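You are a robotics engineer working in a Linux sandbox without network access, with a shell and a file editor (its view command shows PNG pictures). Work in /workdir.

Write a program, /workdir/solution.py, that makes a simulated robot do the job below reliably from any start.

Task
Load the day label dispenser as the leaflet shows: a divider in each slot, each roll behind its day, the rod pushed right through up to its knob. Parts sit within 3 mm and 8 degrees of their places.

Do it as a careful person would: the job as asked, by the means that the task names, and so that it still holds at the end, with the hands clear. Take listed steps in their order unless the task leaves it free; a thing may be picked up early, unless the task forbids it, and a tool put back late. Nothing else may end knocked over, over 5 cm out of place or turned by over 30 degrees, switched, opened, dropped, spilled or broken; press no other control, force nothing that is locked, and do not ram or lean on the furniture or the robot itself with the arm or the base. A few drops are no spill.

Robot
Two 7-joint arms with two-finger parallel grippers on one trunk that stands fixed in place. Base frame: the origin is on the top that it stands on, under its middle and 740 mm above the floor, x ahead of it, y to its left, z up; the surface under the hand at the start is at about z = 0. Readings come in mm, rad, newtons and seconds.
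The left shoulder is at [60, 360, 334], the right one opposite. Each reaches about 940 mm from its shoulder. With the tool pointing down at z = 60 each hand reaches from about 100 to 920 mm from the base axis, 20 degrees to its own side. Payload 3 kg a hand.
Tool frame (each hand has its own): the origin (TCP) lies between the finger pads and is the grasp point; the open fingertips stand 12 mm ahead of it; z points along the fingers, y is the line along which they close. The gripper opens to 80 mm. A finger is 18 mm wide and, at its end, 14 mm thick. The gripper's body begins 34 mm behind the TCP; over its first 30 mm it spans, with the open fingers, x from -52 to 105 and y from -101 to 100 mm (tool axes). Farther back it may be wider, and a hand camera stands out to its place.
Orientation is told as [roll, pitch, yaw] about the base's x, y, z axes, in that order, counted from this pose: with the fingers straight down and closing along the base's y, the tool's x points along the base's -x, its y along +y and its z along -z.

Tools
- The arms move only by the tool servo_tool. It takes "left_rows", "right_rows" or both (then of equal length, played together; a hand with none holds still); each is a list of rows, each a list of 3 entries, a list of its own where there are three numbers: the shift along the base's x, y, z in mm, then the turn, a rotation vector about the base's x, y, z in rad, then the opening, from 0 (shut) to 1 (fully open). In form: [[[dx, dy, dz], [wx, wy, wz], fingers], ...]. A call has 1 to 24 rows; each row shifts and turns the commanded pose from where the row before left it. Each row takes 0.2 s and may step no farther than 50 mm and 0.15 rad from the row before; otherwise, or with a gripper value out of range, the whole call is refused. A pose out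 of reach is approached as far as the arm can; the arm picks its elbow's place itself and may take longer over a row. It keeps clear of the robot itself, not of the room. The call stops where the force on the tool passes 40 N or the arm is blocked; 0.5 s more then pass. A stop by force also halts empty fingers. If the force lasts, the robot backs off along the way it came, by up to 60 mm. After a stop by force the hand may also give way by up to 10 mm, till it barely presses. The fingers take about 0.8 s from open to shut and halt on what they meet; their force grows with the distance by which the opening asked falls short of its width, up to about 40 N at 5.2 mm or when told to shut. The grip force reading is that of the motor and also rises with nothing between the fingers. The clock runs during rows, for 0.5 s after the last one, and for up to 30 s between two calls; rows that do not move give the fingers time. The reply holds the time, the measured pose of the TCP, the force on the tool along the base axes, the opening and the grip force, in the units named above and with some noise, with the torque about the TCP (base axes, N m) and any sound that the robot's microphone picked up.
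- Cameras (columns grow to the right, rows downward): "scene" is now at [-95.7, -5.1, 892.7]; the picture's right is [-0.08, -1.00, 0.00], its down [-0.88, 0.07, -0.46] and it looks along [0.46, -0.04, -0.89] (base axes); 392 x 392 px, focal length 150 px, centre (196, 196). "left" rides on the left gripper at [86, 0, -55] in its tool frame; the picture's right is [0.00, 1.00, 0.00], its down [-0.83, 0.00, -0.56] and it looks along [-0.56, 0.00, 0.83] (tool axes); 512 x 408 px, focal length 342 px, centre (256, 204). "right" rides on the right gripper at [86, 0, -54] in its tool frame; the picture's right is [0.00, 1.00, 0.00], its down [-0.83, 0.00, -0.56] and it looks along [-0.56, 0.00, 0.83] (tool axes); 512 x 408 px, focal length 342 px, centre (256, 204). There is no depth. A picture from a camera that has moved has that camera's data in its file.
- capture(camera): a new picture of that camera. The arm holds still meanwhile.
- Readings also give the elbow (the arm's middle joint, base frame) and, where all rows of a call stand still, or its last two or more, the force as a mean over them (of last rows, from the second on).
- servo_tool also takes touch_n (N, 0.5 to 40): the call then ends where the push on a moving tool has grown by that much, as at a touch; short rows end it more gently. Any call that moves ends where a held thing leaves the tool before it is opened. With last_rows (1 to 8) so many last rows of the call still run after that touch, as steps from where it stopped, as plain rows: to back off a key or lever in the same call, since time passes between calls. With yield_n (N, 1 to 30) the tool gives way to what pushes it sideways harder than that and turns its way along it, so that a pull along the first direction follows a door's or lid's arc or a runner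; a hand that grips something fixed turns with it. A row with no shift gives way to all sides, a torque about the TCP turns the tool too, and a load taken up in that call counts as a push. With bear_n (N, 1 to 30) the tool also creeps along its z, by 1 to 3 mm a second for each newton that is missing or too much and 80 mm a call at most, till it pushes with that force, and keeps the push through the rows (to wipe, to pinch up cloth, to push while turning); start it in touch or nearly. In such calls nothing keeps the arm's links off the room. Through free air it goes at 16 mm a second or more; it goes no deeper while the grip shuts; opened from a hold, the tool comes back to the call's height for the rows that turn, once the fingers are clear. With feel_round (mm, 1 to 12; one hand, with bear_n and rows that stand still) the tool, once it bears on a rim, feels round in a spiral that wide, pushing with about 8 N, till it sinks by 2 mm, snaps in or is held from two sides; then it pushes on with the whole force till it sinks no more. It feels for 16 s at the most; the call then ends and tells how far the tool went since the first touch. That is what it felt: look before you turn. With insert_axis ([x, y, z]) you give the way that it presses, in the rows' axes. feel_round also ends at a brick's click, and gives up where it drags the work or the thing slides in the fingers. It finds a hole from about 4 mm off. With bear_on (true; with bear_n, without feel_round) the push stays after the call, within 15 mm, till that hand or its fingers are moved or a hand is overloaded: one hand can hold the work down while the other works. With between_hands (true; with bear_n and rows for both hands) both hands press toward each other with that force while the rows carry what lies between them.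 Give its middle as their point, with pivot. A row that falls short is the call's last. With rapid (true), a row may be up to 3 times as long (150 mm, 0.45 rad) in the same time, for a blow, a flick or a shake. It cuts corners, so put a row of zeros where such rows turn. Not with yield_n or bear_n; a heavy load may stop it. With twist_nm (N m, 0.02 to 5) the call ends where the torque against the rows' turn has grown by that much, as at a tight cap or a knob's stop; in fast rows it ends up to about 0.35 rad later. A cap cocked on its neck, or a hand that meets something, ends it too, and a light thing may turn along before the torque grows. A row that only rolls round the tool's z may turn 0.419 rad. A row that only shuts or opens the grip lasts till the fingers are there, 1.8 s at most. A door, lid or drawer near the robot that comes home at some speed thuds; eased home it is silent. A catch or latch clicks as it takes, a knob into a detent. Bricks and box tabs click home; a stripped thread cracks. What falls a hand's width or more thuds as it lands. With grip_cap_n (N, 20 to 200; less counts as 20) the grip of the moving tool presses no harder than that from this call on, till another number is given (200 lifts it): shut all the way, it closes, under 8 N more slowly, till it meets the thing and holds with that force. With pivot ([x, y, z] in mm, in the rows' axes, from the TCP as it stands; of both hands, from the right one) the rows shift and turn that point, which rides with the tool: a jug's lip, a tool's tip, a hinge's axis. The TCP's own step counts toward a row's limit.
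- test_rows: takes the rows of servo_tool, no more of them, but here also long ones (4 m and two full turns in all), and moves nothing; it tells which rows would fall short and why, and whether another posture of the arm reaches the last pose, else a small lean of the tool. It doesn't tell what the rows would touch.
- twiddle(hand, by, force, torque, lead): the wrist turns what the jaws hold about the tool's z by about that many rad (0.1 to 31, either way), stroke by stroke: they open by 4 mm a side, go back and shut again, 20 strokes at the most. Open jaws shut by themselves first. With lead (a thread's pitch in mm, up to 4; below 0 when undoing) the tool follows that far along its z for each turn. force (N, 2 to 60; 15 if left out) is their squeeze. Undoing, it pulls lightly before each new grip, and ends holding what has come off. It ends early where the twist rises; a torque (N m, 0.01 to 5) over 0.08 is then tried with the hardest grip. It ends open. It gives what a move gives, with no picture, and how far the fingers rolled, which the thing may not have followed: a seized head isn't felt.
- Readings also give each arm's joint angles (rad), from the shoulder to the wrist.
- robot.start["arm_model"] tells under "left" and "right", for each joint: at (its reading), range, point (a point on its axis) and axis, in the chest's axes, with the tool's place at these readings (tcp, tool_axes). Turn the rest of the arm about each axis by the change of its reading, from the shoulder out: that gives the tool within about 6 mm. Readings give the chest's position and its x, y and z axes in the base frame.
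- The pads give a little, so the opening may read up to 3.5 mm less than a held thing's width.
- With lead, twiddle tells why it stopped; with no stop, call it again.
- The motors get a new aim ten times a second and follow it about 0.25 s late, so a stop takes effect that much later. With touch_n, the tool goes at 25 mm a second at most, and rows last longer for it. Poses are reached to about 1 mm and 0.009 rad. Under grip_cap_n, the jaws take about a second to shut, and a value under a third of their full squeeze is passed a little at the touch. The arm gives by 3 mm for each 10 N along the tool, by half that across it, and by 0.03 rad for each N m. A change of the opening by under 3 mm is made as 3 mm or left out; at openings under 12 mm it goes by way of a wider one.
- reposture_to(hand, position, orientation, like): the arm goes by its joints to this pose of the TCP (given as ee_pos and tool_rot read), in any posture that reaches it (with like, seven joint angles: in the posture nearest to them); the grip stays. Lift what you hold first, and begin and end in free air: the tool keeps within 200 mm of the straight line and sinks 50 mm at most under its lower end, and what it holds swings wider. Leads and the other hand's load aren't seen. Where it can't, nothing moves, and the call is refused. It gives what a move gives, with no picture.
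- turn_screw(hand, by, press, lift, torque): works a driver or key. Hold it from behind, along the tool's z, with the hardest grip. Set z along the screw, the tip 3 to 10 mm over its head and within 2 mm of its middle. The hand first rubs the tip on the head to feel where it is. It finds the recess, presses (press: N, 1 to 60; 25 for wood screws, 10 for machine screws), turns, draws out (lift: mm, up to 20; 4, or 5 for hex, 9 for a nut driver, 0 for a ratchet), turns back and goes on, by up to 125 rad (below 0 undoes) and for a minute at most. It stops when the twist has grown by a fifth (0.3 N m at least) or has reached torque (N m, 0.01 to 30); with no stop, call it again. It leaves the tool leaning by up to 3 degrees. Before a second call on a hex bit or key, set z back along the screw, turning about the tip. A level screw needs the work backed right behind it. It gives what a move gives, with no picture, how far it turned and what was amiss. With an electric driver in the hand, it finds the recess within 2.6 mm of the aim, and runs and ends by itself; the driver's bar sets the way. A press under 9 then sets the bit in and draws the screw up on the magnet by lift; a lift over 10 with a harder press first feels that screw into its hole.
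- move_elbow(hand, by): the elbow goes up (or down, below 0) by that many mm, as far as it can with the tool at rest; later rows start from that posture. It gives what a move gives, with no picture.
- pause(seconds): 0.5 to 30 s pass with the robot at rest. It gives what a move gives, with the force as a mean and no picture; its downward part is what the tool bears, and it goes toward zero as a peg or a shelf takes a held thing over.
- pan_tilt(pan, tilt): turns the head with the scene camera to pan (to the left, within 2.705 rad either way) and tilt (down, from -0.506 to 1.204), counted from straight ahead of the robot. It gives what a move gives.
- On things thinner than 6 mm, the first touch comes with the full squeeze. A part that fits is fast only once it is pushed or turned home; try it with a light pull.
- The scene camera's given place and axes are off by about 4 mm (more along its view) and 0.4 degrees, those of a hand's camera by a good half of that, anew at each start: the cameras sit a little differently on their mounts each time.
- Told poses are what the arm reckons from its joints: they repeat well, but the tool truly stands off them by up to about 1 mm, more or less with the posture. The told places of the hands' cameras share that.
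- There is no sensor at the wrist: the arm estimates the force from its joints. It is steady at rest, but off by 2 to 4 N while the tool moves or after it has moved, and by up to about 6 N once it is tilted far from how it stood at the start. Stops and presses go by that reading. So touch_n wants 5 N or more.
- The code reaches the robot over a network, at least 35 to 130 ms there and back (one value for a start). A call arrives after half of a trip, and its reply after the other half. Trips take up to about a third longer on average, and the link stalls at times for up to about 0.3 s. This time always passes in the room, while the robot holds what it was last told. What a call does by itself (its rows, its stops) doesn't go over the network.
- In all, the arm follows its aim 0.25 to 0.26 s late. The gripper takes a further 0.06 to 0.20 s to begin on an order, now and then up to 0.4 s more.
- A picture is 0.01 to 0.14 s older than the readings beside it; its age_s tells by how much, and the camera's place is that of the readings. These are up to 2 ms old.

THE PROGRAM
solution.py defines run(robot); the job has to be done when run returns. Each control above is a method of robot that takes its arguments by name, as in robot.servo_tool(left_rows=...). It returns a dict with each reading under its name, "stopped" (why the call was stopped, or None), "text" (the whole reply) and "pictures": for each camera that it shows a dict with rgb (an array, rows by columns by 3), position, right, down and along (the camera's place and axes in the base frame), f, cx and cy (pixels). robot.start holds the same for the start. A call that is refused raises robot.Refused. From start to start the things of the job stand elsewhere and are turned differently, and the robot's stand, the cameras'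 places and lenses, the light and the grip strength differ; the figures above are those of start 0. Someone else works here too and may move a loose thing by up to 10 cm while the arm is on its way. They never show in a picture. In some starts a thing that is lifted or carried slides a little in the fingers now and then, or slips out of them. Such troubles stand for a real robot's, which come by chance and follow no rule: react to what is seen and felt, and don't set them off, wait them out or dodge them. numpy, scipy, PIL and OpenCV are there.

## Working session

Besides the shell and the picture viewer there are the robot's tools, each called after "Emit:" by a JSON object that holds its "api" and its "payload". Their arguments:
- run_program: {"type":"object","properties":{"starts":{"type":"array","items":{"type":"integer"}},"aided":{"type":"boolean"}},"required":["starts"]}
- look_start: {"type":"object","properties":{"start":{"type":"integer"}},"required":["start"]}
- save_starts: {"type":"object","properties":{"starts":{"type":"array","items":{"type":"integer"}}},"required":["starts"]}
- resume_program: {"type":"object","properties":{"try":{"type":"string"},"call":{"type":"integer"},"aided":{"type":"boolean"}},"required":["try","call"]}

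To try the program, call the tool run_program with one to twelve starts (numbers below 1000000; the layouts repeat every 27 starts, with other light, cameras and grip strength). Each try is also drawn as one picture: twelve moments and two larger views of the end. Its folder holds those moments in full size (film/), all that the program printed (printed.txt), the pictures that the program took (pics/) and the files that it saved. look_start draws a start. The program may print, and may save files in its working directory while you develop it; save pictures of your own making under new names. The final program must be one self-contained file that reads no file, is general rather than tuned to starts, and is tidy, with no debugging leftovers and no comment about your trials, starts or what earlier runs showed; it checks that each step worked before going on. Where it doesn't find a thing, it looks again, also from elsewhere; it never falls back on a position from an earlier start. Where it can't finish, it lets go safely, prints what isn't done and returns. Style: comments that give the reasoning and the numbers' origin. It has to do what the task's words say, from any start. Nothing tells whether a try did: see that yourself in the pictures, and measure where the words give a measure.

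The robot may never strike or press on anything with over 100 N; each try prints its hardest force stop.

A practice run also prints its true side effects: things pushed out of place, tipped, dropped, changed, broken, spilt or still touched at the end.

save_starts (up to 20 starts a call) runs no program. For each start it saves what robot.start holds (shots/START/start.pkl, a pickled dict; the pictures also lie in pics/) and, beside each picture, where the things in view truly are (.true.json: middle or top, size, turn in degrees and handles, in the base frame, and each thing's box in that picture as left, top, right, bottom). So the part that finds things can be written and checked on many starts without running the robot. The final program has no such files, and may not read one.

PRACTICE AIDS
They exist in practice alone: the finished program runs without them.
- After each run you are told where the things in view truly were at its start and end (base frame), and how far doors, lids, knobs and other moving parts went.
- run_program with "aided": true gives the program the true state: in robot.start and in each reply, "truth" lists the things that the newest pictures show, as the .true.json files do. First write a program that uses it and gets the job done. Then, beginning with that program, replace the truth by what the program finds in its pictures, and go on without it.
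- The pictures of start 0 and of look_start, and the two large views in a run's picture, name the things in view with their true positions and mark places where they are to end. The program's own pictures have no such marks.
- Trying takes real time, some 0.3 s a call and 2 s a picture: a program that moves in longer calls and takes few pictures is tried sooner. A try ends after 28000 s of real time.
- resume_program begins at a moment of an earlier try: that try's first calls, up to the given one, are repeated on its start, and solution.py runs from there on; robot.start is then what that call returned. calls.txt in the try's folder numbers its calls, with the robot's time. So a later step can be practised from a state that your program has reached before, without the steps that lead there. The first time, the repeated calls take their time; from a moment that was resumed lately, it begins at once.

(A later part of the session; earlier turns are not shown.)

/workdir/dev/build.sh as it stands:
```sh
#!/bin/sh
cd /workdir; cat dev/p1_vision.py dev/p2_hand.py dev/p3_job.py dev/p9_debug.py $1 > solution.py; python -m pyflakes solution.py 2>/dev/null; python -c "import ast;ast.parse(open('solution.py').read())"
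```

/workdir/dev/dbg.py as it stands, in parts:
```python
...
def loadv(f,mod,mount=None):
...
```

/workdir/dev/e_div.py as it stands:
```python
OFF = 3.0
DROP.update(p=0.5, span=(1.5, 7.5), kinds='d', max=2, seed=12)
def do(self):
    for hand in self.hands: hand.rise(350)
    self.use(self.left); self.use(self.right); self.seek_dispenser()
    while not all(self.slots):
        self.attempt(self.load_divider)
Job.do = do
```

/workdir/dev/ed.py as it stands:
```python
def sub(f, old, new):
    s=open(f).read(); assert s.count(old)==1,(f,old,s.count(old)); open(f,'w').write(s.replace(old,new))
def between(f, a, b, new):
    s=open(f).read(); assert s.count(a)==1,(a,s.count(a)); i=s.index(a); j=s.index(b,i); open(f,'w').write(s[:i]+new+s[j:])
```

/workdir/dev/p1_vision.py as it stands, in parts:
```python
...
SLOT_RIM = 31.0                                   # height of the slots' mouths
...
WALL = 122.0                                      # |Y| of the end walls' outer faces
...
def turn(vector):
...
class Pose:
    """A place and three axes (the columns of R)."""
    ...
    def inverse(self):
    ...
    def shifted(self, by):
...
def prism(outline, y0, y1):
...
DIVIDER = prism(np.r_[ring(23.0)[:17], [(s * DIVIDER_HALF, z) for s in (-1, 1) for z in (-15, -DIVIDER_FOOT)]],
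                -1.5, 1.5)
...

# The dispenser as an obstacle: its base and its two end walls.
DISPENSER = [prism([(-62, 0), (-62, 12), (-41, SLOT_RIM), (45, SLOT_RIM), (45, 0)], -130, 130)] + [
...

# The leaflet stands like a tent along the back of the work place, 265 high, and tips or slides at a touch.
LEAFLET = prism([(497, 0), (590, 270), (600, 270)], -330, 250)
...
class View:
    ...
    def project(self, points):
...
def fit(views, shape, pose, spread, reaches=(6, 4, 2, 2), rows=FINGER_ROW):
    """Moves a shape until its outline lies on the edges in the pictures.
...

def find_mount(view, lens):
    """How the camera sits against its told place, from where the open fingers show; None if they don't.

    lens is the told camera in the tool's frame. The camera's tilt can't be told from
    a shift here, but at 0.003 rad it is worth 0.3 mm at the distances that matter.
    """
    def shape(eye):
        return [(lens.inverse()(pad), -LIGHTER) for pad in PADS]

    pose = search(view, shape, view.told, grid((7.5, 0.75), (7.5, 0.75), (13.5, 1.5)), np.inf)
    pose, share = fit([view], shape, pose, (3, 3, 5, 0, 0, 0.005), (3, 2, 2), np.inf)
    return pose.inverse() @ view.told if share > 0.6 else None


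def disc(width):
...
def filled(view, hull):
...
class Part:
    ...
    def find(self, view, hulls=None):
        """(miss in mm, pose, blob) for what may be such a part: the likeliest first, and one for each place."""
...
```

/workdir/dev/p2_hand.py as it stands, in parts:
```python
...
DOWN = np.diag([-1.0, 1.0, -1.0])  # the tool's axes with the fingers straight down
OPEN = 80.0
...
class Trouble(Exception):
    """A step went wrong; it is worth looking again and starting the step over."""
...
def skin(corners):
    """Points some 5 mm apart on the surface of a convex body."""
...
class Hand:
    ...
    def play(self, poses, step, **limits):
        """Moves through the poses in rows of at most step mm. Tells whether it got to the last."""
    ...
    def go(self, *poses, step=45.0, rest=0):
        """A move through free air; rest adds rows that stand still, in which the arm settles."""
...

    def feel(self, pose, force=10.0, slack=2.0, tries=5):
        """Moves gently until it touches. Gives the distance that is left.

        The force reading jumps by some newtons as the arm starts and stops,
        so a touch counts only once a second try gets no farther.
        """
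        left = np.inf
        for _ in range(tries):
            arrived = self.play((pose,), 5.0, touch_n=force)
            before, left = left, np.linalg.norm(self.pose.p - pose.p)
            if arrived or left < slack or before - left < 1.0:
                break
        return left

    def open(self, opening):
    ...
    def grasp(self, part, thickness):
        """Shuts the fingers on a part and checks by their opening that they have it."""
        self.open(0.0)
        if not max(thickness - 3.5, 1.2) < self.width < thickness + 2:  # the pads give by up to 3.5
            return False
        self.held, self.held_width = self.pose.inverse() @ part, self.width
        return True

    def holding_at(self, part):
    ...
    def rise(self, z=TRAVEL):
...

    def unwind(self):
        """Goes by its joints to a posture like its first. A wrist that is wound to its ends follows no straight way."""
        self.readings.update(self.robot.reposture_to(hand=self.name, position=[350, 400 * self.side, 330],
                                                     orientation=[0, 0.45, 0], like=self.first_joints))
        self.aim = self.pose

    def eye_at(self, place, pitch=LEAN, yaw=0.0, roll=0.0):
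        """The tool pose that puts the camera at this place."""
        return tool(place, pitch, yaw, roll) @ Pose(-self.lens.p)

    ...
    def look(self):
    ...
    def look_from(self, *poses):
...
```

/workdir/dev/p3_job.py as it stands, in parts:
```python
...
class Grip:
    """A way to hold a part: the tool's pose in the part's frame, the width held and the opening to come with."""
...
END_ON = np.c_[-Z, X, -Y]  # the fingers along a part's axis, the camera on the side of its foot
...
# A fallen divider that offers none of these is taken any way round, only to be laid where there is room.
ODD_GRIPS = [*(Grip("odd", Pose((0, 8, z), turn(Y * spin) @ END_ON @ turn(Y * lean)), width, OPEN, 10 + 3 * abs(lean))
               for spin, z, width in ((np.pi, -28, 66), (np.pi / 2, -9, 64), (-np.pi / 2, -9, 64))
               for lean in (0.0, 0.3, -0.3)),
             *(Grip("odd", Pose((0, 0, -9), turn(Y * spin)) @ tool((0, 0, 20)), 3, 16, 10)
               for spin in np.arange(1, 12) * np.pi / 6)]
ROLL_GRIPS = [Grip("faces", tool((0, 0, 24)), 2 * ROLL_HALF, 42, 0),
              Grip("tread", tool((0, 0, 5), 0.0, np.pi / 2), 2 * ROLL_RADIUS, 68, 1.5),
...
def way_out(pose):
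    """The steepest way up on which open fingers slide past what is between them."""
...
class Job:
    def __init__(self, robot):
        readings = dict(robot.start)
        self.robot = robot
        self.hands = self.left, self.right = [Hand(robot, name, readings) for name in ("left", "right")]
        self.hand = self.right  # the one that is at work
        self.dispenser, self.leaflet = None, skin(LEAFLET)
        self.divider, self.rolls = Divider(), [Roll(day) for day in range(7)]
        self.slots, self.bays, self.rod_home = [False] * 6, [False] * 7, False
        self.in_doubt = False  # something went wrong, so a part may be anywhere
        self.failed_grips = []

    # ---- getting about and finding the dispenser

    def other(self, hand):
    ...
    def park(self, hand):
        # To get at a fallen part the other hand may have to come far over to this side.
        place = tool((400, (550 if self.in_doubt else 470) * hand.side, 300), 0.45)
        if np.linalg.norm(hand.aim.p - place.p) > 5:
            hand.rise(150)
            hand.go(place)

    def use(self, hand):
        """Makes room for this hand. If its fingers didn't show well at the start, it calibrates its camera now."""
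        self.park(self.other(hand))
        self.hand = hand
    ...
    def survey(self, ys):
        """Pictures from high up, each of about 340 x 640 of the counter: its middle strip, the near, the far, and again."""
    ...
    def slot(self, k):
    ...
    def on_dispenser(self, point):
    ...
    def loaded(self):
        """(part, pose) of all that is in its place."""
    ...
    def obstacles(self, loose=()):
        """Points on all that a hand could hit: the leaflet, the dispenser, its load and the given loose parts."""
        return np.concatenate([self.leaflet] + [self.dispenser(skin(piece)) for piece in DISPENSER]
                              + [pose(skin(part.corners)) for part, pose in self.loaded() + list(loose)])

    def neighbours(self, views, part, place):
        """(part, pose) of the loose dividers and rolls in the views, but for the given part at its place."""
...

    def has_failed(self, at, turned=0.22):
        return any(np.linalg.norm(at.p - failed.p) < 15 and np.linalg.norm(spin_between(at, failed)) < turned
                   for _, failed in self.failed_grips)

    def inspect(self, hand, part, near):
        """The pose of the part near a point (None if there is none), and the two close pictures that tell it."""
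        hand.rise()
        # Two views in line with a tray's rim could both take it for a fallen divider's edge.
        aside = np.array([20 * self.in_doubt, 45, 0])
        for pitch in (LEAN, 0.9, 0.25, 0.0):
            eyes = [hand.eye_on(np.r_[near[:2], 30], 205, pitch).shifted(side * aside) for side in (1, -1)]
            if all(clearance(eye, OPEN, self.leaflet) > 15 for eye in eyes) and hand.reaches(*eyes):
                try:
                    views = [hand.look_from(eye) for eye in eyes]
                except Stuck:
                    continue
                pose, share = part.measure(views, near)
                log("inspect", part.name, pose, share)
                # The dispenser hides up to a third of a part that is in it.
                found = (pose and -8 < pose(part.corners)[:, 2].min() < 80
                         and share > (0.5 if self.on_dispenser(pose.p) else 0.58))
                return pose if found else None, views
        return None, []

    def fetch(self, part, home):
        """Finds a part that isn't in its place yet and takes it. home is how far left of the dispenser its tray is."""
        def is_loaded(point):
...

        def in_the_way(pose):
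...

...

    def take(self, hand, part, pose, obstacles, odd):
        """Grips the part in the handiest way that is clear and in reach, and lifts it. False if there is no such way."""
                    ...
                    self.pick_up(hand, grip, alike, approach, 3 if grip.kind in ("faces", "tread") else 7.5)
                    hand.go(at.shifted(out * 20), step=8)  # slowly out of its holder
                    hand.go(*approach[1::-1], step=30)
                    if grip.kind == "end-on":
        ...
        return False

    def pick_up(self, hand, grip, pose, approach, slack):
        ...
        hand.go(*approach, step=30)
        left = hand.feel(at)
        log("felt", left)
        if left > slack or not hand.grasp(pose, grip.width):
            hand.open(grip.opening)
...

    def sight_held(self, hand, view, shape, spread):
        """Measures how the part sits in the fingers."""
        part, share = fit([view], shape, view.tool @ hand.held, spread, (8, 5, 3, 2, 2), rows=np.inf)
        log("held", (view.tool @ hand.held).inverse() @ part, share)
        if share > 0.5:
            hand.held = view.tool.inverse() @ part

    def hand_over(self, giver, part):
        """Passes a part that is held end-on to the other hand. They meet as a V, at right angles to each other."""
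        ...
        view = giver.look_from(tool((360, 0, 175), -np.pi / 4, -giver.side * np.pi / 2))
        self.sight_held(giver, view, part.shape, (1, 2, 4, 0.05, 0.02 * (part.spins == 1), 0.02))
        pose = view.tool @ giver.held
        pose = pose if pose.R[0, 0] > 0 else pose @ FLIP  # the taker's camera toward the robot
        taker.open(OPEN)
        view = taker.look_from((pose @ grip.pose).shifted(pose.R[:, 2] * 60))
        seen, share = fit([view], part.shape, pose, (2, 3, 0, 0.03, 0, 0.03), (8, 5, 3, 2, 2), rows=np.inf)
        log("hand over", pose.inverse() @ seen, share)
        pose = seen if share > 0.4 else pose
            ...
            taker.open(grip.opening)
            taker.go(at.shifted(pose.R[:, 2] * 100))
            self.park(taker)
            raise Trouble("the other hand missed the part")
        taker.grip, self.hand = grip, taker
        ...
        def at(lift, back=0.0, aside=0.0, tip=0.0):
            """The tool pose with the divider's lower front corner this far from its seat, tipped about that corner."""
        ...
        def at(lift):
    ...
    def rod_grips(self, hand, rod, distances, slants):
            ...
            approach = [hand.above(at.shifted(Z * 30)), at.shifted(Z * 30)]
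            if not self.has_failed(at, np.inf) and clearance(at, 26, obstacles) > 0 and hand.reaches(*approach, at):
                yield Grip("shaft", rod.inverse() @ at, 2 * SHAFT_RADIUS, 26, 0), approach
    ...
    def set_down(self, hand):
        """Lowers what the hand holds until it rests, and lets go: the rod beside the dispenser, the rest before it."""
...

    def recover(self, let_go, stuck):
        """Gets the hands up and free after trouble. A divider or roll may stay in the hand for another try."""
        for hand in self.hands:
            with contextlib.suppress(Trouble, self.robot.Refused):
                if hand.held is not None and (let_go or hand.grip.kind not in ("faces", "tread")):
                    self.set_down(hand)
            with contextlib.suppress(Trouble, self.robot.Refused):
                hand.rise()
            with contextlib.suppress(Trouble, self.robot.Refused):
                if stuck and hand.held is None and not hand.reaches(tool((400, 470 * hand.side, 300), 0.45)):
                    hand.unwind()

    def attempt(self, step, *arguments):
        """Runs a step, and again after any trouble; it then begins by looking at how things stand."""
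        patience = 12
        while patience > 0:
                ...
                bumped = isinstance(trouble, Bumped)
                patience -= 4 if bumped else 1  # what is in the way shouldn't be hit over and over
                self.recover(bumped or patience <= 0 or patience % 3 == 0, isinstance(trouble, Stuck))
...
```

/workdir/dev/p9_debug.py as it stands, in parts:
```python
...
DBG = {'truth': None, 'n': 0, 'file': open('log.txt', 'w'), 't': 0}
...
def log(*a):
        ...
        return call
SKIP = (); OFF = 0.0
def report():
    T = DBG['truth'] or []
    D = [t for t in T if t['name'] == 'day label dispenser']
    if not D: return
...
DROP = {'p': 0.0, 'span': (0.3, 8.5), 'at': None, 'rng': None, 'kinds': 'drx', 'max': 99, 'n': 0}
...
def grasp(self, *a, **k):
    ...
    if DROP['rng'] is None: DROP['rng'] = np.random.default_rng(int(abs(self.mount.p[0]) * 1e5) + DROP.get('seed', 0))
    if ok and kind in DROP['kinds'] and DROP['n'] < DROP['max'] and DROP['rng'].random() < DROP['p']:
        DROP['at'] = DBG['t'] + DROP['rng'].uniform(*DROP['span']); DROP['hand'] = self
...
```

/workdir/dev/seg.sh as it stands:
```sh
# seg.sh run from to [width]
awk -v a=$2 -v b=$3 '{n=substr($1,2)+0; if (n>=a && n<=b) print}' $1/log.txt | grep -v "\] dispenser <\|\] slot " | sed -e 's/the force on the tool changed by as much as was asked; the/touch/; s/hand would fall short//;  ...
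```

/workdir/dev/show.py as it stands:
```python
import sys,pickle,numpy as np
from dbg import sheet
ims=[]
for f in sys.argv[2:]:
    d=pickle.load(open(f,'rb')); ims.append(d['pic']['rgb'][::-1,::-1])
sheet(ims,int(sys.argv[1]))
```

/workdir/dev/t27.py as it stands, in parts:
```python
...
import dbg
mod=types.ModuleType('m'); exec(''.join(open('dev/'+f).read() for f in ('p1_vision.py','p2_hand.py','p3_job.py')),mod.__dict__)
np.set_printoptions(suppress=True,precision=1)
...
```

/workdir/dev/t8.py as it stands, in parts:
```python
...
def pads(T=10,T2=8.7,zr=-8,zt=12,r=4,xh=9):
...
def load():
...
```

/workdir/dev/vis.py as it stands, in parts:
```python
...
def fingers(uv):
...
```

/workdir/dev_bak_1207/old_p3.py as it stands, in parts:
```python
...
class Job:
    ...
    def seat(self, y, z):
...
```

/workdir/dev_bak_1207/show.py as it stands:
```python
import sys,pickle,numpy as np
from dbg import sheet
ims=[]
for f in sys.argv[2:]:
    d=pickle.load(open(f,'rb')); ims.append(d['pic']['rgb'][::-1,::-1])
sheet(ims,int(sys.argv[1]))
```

View /tmp/a.png

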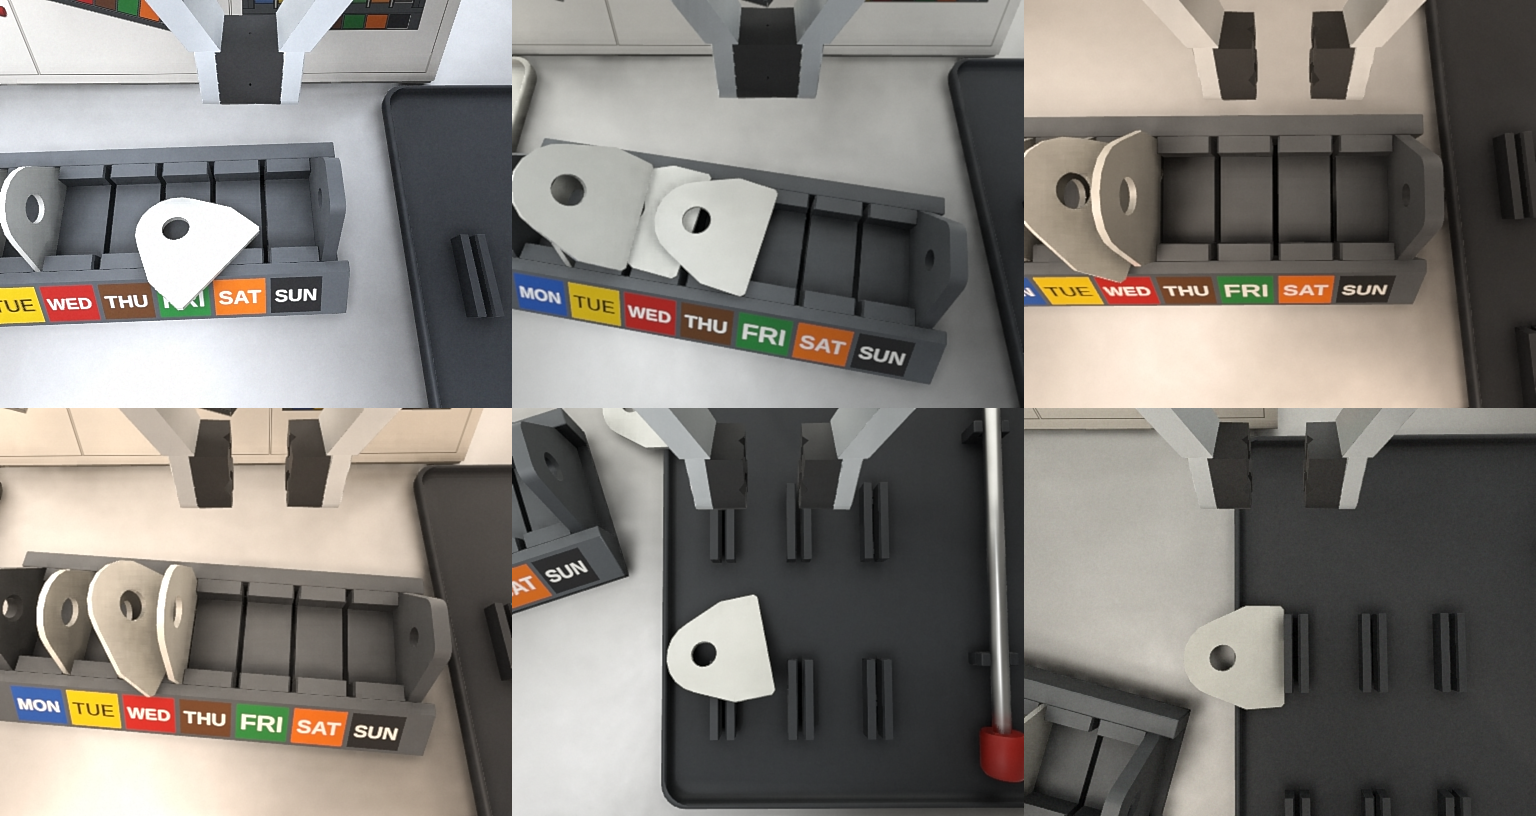

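```bash
cd /workdir; for f in runs/*/log.txt; do if ! grep -q INJECTED $f && grep -q "slipped\|left the tool" $f; then echo "== $f"; grep -B4 -m1 "TROUBLE.*slipped" $f | sed 's/  */ /g' | cut -c1-170; fi; done 2>/dev/null | head -50; grep -l "slipped" runs/*/printed.txt | wc -l
```

```text
== runs/017_start17/log.txt
[433 466s] TROUBLE the rod doesn't go in
[437 475s] TROUBLE the right hand didn't get where it was sent
[441 478s] dispenser None 0.00
[443 479s] ! ['heard: thud, thud', 'stopped in row 6 (right hand): the held thing left the tool; the commanded pose is now the'] [-2.5, 0.0, -0.8] [375.2, -60.5, 342.5]
[443 479s] TROUBLE the part slipped out of the fingers
== runs/031_start117/log.txt
[372 399s] rod <[ 162.9 -613.66 19.45] [ 0.25 0.57 133.49]> 6.27 0.75
[374 399s] rod plan <[ 0. -172. 0.] [-127.28 127.28 0. ]> 0.00
[377 408s] felt 1.02
[381 421s] ! ['heard: thud', 'stopped in row 13 (right hand): the held thing left the tool; the commanded pose is now th'] [1.1, -0.2, 0.5] [364.2, -430.8, 121.6]
[381 421s] TROUBLE the part slipped out of the fingers
== runs/031_start122/log.txt
[239 262s] inspect Wednesday roll <[229.75 303.33 29.87] [0. 0. 0.37]> 0.76
[240 262s] take right faces <[241.77 303.41 50.65] [ 0.48 -149.94 0.13]> 4.32
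[242 267s] felt 0.87
[245 271s] ! ['stopped in row 3 (right hand): the held thing left the tool; the commanded pose is now the'] [-1.0, 3.3, 1.3] [241.4, 303.5, 134.2]
[245 271s] TROUBLE the part slipped out of the fingers
29
```

```bash
cd /workdir; sh dev/seg.sh runs/042_start1 398 406 150 | grep -v test; sh dev/seg.sh runs/042_start1 441 446 150| grep -v test; sh dev/seg.sh runs/042_start4 324 332 150| grep -v test; sh dev/seg.sh runs/042_start3 223 229 150| grep -v test; sh dev/seg.sh runs/042_start3 273 279 150| grep -v test; sh dev/seg.sh runs/042_start6 195 256 190| grep -v "test\|inspect divider None"
```

```text
[398 498s] inspect divider <[213.09 -95.02 2.46] [ 89.47 -11.5 -11.5 ]> 0.93
[399 498s] take right end-on <[220.17 -67.93 10.46] [-142.47 -110.01 0. ]> 2.97
[402 512s] ! ['stopped in row 11 (right hand): the force on the tool passed its limit at 40 N (the readin'] [1.9, -0.4, 0.1] [220.5, -67.1, 12.3]
[403 513s] felt 1.93
[404 514s] ! ['stopped in row 1 (right hand): the force on the tool passed its limit at 40 N (the reading'] [1.5, 1.0, 1.8] [219.5, -67.5, 12.5]
[406 516s] TROUBLE the fingers missed the part
[441 563s] take right end-on <[218.11 -67.86 10.94] [133.62 102.43 -20.19]> 1.42
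[444 578s] ! ['stopped in row 12 (right hand): touch'] [0.8, 1.0, 1.0] [219.1, -66.5, 14.5]
[445 579s] ! ['stopped in row 1 (right hand): touch '] [0.2, 0.1, 0.0] [218.8, -66.4, 14.5]
[445 579s] felt 3.91
[324 410s] inspect divider <[ 221.24 -122.28 2.04] [89.87 -5.73 -5.73]> 0.96
[325 410s] take right end-on <[224.8 -94.5 10.04] [135.12 118.93 -0. ]> 6.04
[328 424s] ! ['stopped in row 12 (right hand): touch'] [-0.2, -2.1, -0.1] [226.5, -92.9, 12.5]
[329 425s] felt 2.76
[330 426s] ! ['stopped in row 1 (right hand): the force on the tool passed its limit at 40 N (the reading'] [0.1, -1.7, -1.3] [224.7, -94.3, 12.4]
[332 429s] TROUBLE the fingers missed the part
[223 292s] inspect divider <[ 260.56 -283.24 16.62] [ -6.4 -115.9 -109.8]> 0.97
[224 292s] take right end-on <[ 268.44 -310.03 24.88] [ 127.35 -104.64 -14.8 ]> 4.82
[226 302s] ! ['stopped in row 4 (right hand): touch '] [-0.7, -1.1, 5.3] [275.6, -309.5, 43.9]
[227 302s] ! ['stopped in row 2 (right hand): touch '] [0.0, -1.7, 4.4] [275.6, -309.6, 43.9]
[227 302s] felt 20.33
[229 305s] TROUBLE the fingers missed the part
[273 364s] inspect divider <[ 283.46 -305.62 11.67] [-94.69 2.31 13.04]> 0.97
[274 364s] take right end-on <[ 288.24 -332.54 21.69] [ 126.76 -112.59 -4.85]> 7.90
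[276 373s] ! ['stopped in row 11 (right hand): touch'] [0.6, -0.2, 1.7] [290.1, -333.4, 36.5]
[277 374s] ! ['stopped in row 2 (right hand): touch '] [0.3, 0.7, 0.8] [290.8, -333.2, 35.7]
[277 374s] felt 14.26
[279 377s] TROUBLE the fingers missed the part
[195 233s] inspect divider <[ 344.12 -248.92 18.67] [ -0.09 106.17 145.27]> 0.97
[196 233s] take right end-on <[ 344.11 -278.02 17.79] [-117.7 117.72 18.21]> 7.23
[198 243s] felt 1.46
[199 244s] ! ['stopped in row 1 (right hand): the force on the tool passed its limit at 40 N (the reading'] [0.6, -0.2, 4.3] [346.1, -279.2, 18.3]
[201 247s] TROUBLE the fingers missed the part
[218 265s] inspect divider <[ 343.75 -248.79 19.55] [-71.27 -0.07 0.09]> 0.96
[219 265s] take right end-on <[ 343.81 -277.88 18.13] [-126.62 126.38 1.69]> 13.88
[221 276s] felt 0.91
[227 284s] held <[0.18 3.61 2.28] [-8.24 2.53 4.69]> 0.71
[230 289s] hand over <[ 2.82 2.35 -0. ] [2.92 0. 3.44]> 0.30
[232 292s] ! ['stopped in row 5 (left hand): touch c'] [1.7, 0.1, 1.6] [357.9, 28.7, 229.5]
[233 293s] ! ['stopped in row 3 (left hand): touch c'] [0.0, 0.8, 1.0] [357.6, 27.6, 226.5]
[234 295s] ! ['stopped in row 4 (left hand): touch c'] [1.7, 1.3, 1.3] [358.0, 26.9, 223.0]
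[235 296s] ! ['stopped in row 3 (left hand): touch c'] [0.8, 0.8, 0.8] [357.7, 25.6, 219.9]
[236 297s] ! ['stopped in row 2 (left hand): touch c'] [0.1, 0.8, 2.4] [357.6, 23.9, 216.5]
[238 299s] TROUBLE the left hand didn't get where it was sent
[241 306s] ! ['stopped in row 19 (right hand): touch'] [0.7, -0.5, -0.7] [180.2, -63.1, 41.5]
[242 307s] ! ['stopped in row 2 (right hand): touch '] [0.4, 0.3, -1.5] [179.8, -63.1, 39.9]
[243 308s] ! ['stopped in row 2 (right hand): touch '] [-0.6, 1.3, 1.6] [179.9, -63.0, 39.1]
[254 321s] ! ['stopped in row 5 (left hand): the force on the tool passed its limit at 40 N (the readings'] [1.1, -3.1, -4.7] [345.0, -136.4, 266.1]
[255 323s] TROUBLE the right hand ran into something
```

```bash
cd /workdir/dev; python show.py 3 ../runs/042_start6/v227.pkl ../runs/042_start6/v230.pkl ../runs/042_start6/v218.pkl; python - <<'E'
import pickle
for n in (227,230):
    d=pickle.load(open('../runs/042_start6/v%d.pkl'%n,'rb')); print(d['tool'][0].round(1),[(t['centre'],t['yaw'],t['tilt']) for t in d['truth'] if 'roll divider' in t['name'] and t['centre'][2]>100])
E
grep -h "hand over" ../runs/04[02]_*/log.txt | sed 's/  */ /g'
```

```text
[3.591e+02 1.000e-01 1.747e+02] [([360.0, 18.0, 187.0], -90.0, 30)]
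[356.4  42.8 267. ] [([360.0, 18.0, 187.0], -90.0, 30)]
[130 146s] hand over <[-1.92 -1.22 0. ] [-0.75 -0. 0.64]> 0.93
[330 403s] hand over <[0.5 1.23 0. ] [-1.12 0. 0.54]> 0.51
[396 481s] hand over <[-2.77 -0.5 0. ] [ 1.05 -0. -0.15]> 0.94
[700 859s] hand over <[2.44 1.92 0. ] [7.14 0. 6.86]> 0.30
[130 152s] hand over <[ 0.32 -0.29 -0. ] [-0.05 -0. 0.49]> 0.96
[305 387s] hand over <[-2.41 1.14 -0. ] [ 1.14 -0. 0.14]> 0.46
[455 595s] hand over <[-1.68 1.32 0. ] [ 1.3 -0. -0.4]> 0.95
[408 480s] hand over <[-1.67 2.27 0. ] [ 0.73 -0. -1.63]> 0.93
[622 912s] hand over <[-2.56 0.41 0. ] [-0.95 0. -0.23]> 0.80
[194 269s] hand over <[-0.44 0.52 0. ] [-0.82 -0. 0.01]> 0.65
[364 480s] hand over <[-1.5 -0.62 0. ] [ 1.26 0. -0.19]> 0.90
[230 289s] hand over <[ 2.82 2.35 -0. ] [2.92 0. 3.44]> 0.30
```

View /tmp/a.png

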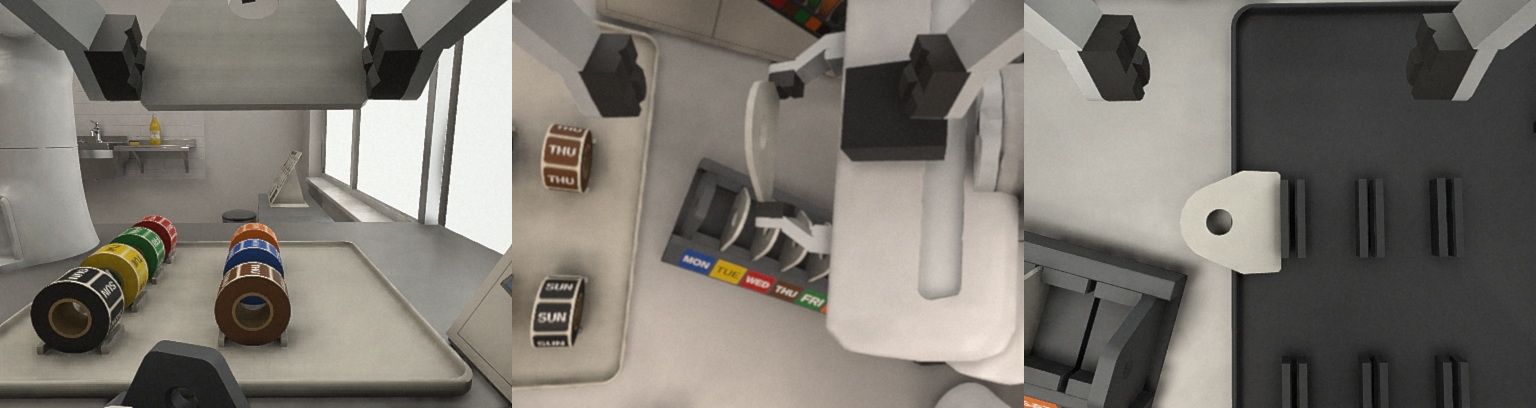

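```bash
cd /workdir; cp -r dev dev_bak_1500; cd dev; python - <<'E'
from ed import *
# obstacles
between('p1_vision.py','# The dispenser as an obstacle','# The leaflet stands','''# The dispenser as an obstacle: the front, floor and back of its trough, and its two end walls.
DISPENSER = [prism(outline, -130, 130) for outline in (
    [(-62, 0), (-62, 12), (-41, SLOT_RIM), (-23, SLOT_RIM), (-10, 20), (-10, 0)],
    [(-10, 0), (-10, 20), (10, 20), (10, 0)], [(10, 0), (10, 20), (23, SLOT_RIM), (45, SLOT_RIM), (45, 0)])] + [
    prism([(s * x, z) for s in (-1, 1) for x, z in ((36, SLOT_RIM), (22, 56), (10, 66))], side * 114, side * WALL)
    for side in (-1, 1)]

# The holder that a divider stands in on its tray, in the divider's frame.
HOLDER = prism([(x, z) for x in (-25, 25) for z in (-42, -27)], -8, 8)

''')
# hand
between('p2_hand.py','    def unwind(self):','    def eye_at(self,','''    def unwind(self, pose):
        """Goes there by its joints, into a posture like its first."""
        angles = Rotation.from_matrix(pose.R @ DOWN).as_euler("xyz")
        self.readings.update(self.robot.reposture_to(hand=self.name, position=pose.p.tolist(),
                                                     orientation=angles.tolist(), like=self.first_joints))
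        self.aim = pose

''')
sub('p2_hand.py','def feel(self, pose, force=10.0, slack=2.0, tries=5):','def feel(self, pose, force=10.0, slack=2.0, tries=5, step=5.0):')
sub('p2_hand.py','self.play((pose,), 5.0, touch_n=force)','self.play((pose,), step, touch_n=force)')
sub('p2_hand.py','''        self.open(0.0)
        if not max(thickness - 3.5, 1.2) < self.width < thickness + 2:  # the pads give by up to 3.5
''','''        self.open(0.0)
        if self.readings["stopped"]:  # a fingertip caught on the counter, and the stop halted the fingers too
            self.open(0.0)
        # The pads give by up to 3.5, and a part that is taken by its edges may turn to a narrower way.
        if not max(min(thickness - 3.5, 0.85 * thickness), 1.2) < self.width < thickness + 2:
''')
# grips
between('p3_job.py','ODD_GRIPS = [','ROLL_GRIPS = [','''ODD_GRIPS = [*(Grip("odd", Pose((0, 0, z), turn(Y * np.radians(spin + side)) @ END_ON @ turn(Y * lean)) @ Pose(-8 * Z),
                    width, OPEN, 10 + (width - 64) / 5 + 1.5 * abs(lean))
               for spin, z, width in ((0, -24, 66), (90, -9, 64), (15, -27, 71), (-15, -27, 71),
                                      (30, -24, 72), (-30, -24, 72), (75, -12, 71), (-75, -12, 71))
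               for side in (0, 180) for lean in np.arange(-4, 5) * 0.35),
             *(Grip("odd", Pose((0, 0, -9), turn(Y * spin)) @ tool((0, 0, 20)), 3, 16, 10)
               for spin in np.arange(1, 12) * np.pi / 6)]
''')
sub('p3_job.py','''        self.failed_grips = []

    # ---- getting''','''        self.failed_grips, self.holders = [], []

    # ---- getting''')
sub('p3_job.py','''            hand.rise(150)
            hand.go(place)
''','''            try:
                hand.rise(150)
                hand.go(place)
            except Stuck:  # a wrist that is wound to its ends follows no straight way
                hand.unwind(place)
''')
sub('p3_job.py','''        """Points on all that a hand could hit: the leaflet, the dispenser, its load and the given loose parts."""
        return np.concatenate([self.leaflet] + [self.dispenser(skin(piece)) for piece in DISPENSER]
''','''        """Points on what a hand could hit: leaflet, empty holders, dispenser, its load and the given loose parts."""
        return np.concatenate([self.leaflet] + self.holders + [self.dispenser(skin(piece)) for piece in DISPENSER]
''')
between('p3_job.py','    def has_failed(','    def inspect(','''    def has_failed(self, at, alike=0.98):
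        """Whether the fingers have missed at this place before, closing along much the same line."""
        return any(np.linalg.norm(at.p - failed.p) < 15 and abs(at.R[:, 1] @ failed.R[:, 1]) >= alike
                   for _, failed in self.failed_grips)

    def without_load(self, view):
        """Blacks out the seated dividers, so that they don't merge with one that has fallen among them."""
        for k in np.flatnonzero(self.slots):
            hull = cv2.convexHull(view.project(self.slot(k)(DIVIDER)).astype(np.float32))
            view.grey[cv2.dilate(filled(view, hull).astype(np.uint8), disc(7)) > 0] = 0
        return view

''')
sub('p3_job.py','self.has_failed(at, np.inf)','self.has_failed(at, 0.0)')
sub('p3_job.py','''                    views = [hand.look_from(eye) for eye in eyes]
                except Stuck:
                    continue
''','''                    views = [self.without_load(hand.look_from(eye)) for eye in eyes]
                except Stuck:
                    continue
''')
between('p3_job.py','    def fetch(self','    def take(self','''    def sightings(self, view, part, strict):
        """Where the part may be in a picture from high up, in the order in which to go for it."""
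        # At first only clear matches count, and only those seen from above, where neighbours don't overlap.
        most, aside = (3.0, 150) if strict else (4.5, 400)
        found = []
        for miss, pose, hull in part.find(self.without_load(view)):
            # What has fallen on the dispenser is in the way. It is dark, so anything light there is worth a look.
            if self.in_doubt and self.on_dispenser(pose.p):
                if miss < most + 2 or part is self.divider and np.mean(view.grey[filled(view, hull)] > 140) > 0.3:
                    found.append((miss - 100, pose))
            elif miss < most and abs(pose.p[1] - view.camera.p[1]) < aside and pose.p[0] < LEAFLET[0, 0]:
                # What stands is in the way of what lies. The nearest goes first, so none is carried over the rest.
                lying = part is self.divider and pose.R[2, 2] < 0.5
                found.append((miss + 10 * lying + 0.03 * np.clip(abs(pose.p[1] - self.dispenser.p[1]), 190, 320), pose))
        return [pose.p for _, pose in sorted(found, key=lambda match: match[0])]

    def fetch(self, part, home):
        """Finds a part that isn't in its place yet and takes it. home is how far left of the dispenser its tray is."""
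        visited, awkward = [], []
        zones = (0, home, -home) if self.in_doubt else (home, 0, -home)
        for count, view in enumerate(self.survey([self.dispenser.p[1] + zone for zone in zones])):
            for near in self.sightings(view, part, strict=count < len(zones)):
                if any(np.linalg.norm(near - place) < 15 for place in visited):
                    continue
                visited.append(near)
                aside = near[1] - self.dispenser.p[1]
                first = self.hand if abs(aside) < 130 else self.left if aside > 0 else self.right
                for hand, odd in ((first, False), (self.other(first), True), (first, True)):
                    pose, close = self.inspect(self.use(hand), part, near)
                    if pose is None or any(np.linalg.norm(pose.p - seat.p) < 6 for _, seat in self.loaded()):
                        break
                    obstacles = self.obstacles(self.neighbours([view] + close, part, pose.p))
                    if self.take(hand, part, pose, obstacles, odd):
                        return
                else:
                    awkward.append(pose)
            if awkward and (self.on_dispenser(awkward[0].p) or count >= len(zones) - 1):
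                self.failed_grips = []
                raise Trouble(f"no hand can get at the {part.name}")
        raise Trouble(f"the {part.name} is nowhere to be seen")

''')
sub('p3_job.py','''                    hand.go(at.shifted(out * 20), step=8)  # slowly out of its holder
''','''                    if part is self.divider and pose.R[2, 2] > 0.99 and not self.on_dispenser(pose.p):
                        self.holders.append(pose(skin(HOLDER)))
                    hand.go(at.shifted(out * 20), step=8)  # slowly out of its holder
''')
sub('p3_job.py','''        left = hand.feel(at)
        log("felt", left)
''','''        if grip.opening == OPEN:
            # A flat divider's edges are met with the fingertips on the counter: softly, and then not pressing on it.
            hand.feel(at.shifted(way_out(at) * 8))
            left = hand.feel(at, 8, step=1.5)
            hand.go(hand.aim.shifted(Z * max(hand.pose.p[2] - hand.aim.p[2] - 0.3, 0)))
        else:
            left = hand.feel(at)
        log("felt", left)
''')
between('p3_job.py','    def sight_held(','    def hand_over(','''    def sight_held(self, hand, view, shape, spread, tips=(0.0,)):
        """Measures how the part sits in the fingers. tips are angles by which it may have turned between the pads."""
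        part, share = fit_tipped(view, shape, view.tool, view.tool @ hand.held, spread, tips)
        log("held", (view.tool @ hand.held).inverse() @ part, share)
        if share > 0.5:
            hand.held = view.tool.inverse() @ part

''')
sub('p3_job.py','''        self.sight_held(giver, view, part.shape, (1, 2, 4, 0.05, 0.02 * (part.spins == 1), 0.02))
        pose = view.tool @ giver.held
''','''        tips = (0.0, -0.13, 0.13, -0.26, 0.26)
        self.sight_held(giver, view, part.shape, (1, 2, 4, 0.05, 0.02 * (part.spins == 1), 0.02), tips)
        pose = giver.pose @ giver.held
''')
sub('p3_job.py','''        seen, share = fit([view], part.shape, pose, (2, 3, 0, 0.03, 0, 0.03), (8, 5, 3, 2, 2), rows=np.inf)
''','''        seen, share = fit_tipped(view, part.shape, giver.pose, pose, (2, 3, 0, 0.03, 0, 0.03), tips)
''')
sub('p3_job.py','''            taker.go(at.shifted(pose.R[:, 2] * 100))
            self.park(taker)
''','''            taker.go(at.shifted(pose.R[:, 2] * 60))
''')
sub('p1_vision.py','''def find_mount(view, lens):''','''def fit_tipped(view, shape, holder, pose, spread, tips):
    """The best fit of a held part, begun with it turned by each of the angles about the line between the pads."""
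    starts = [holder @ Pose(R=turn(Y * tip)) @ holder.inverse() @ pose for tip in tips]
    return max((fit([view], shape, start, spread, (8, 5, 3, 2, 2), np.inf) for start in starts),
               key=lambda result: result[1])


def find_mount(view, lens):''')
between('p3_job.py','    def recover(self','    def attempt(','''    def recover(self, let_go, stuck):
        """Gets the hands up and free after trouble. A divider or roll may stay in the hand for another try."""
        hand, any_trouble = self.hand, contextlib.suppress(Trouble, self.robot.Refused)
        with any_trouble:
            self.park(self.other(hand))
        with any_trouble:
            if hand.held is not None and (let_go or hand.grip.kind not in ("faces", "tread")):
                self.set_down(hand)
        with any_trouble:
            self.park(hand) if stuck and hand.held is None else hand.rise()

''')
sub('p3_job.py','patience = 12','patience = 18')
sub('p3_job.py','patience -= 4 if bumped','patience -= 6 if bumped')
E
cat > t28.py <<'E'
import sys,types,numpy as np
import dbg
mod=types.ModuleType('m'); exec(''.join(open(f).read() for f in ('p1_vision.py','p2_hand.py','p3_job.py')),mod.__dict__)
np.set_printoptions(suppress=True,precision=2)
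P=mod.Pose
g=dbg.loadv('../runs/042_start6/v227.pkl',mod); t=dbg.loadv('../runs/042_start6/v230.pkl',mod)
tool=P(*g.d['tool']); held=P(*g.d['held'])
for tip in (0,-.13,.13,-.26,.26):
    p,s=mod.fit_tipped(g,mod.divider_shape,tool,tool@held,(1,2,4,.05,.02,.02),(tip,)); print(tip,p.p,np.degrees(np.arccos(p.R[2,2])).round(1),round(s,2))
p0,s=mod.fit_tipped(g,mod.divider_shape,tool,tool@held,(1,2,4,.05,.02,.02),(0,))
for tip in (0,-.13,.13,-.26,.26):
    p,s=mod.fit_tipped(t,mod.divider_shape,tool,p0,(2,3,0,.03,0,.03),(tip,)); print(tip,p.p,np.degrees(np.arccos(p.R[2,2])).round(1),round(s,2))
for gr in mod.ODD_GRIPS[4:144:18]:
    q=gr.pose.inverse()(mod.DIVIDER); near=q[np.abs(q[:,0])<60]; print(gr.width, q[:,1].min().round(1), q[:,1].max().round(1), q[q[:,1].argmin(),0].round(1), q[q[:,1].argmax(),0].round(1), q[:,2].mean().round(1))
E
python t28.py
```

```text
0 [358.48  18.41 200.23] 19.9 0.71
-0.13 [358.52  17.59 200.53] 18.5 0.7
0.13 [359.25  24.47 197.67] 29.2 0.71
-0.26 [359.17  13.8  201.68] 11.8 0.69
0.26 [359.28  24.54 197.57] 29.5 0.72
0 [361.19  20.82 199.47] 16.9 0.27
-0.13 [360.42  16.7  202.07] 9.2 0.21
0.13 [360.35  23.72 196.61] 30.1 0.67
-0.26 [360.52  12.85 204.01] 3.4 0.2
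0.26 [360.77  23.38 195.45] 30.2 0.66
66 -33.0 33.0 -9.0 -9.0 8.0
64 -32.0 32.0 -0.0 -33.0 8.0
71 -35.0 35.5 -3.1 5.0 8.0
71 -35.5 35.0 5.0 -3.1 8.0
72 -35.0 37.1 -22.3 -1.8 8.0
72 -37.1 35.0 -1.8 -22.3 8.0
71 -34.5 36.6 -4.6 -24.4 8.0
71 -36.6 34.5 -24.4 -4.6 8.0
```

```bash
cd /workdir/dev; python - <<'E'
from ed import *
between('p1_vision.py','def fit_tipped(','def find_mount(','')
between('p3_job.py','    def sight_held(','    def hand_over(','''    def sight_held(self, hand, view, shape, spread):
        """Measures how the part sits in the fingers."""
        part, share = fit([view], shape, view.tool @ hand.held, spread, (8, 5, 3, 2, 2), np.inf)
        log("held", (view.tool @ hand.held).inverse() @ part, share)
        if share > 0.5:
            hand.held = view.tool.inverse() @ part

''')
sub('p3_job.py','''        tips = (0.0, -0.13, 0.13, -0.26, 0.26)
        self.sight_held(giver, view, part.shape, (1, 2, 4, 0.05, 0.02 * (part.spins == 1), 0.02), tips)
''','''        self.sight_held(giver, view, part.shape, (1, 2, 4, 0.01, 0.02 * (part.spins == 1), 0.02))
''')
sub('p3_job.py','''        seen, share = fit_tipped(view, part.shape, giver.pose, pose, (2, 3, 0, 0.03, 0, 0.03), tips)
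''','''        # It may have tipped between the giver's pads, which shows only from here.
        starts = [giver.pose @ Pose(R=turn(Y * tip)) @ giver.pose.inverse() @ pose for tip in np.arange(-3, 4) * 0.12]
        seen, share = max((fit([view], part.shape, start, (2, 3, 0, 0.03, 0, 0.03), (8, 5, 3, 2, 2), np.inf)
                           for start in starts), key=lambda result: result[1])
''')
sub('p9_debug.py',"DROP['n'] < DROP['max'] and","DROP['n'] < DROP['max'] and not DBG['job'].in_doubt and")
sub('p9_debug.py',"SKIP = (); OFF = 0.0","""SKIP = (); OFF = 0.0
_init = Job.__init__
def init(self, robot): _init(self, robot); DBG['job'] = self
Job.__init__ = init""")
E
cd ..; sh dev/build.sh dev/e_div.py
```

```text
(no output)
```

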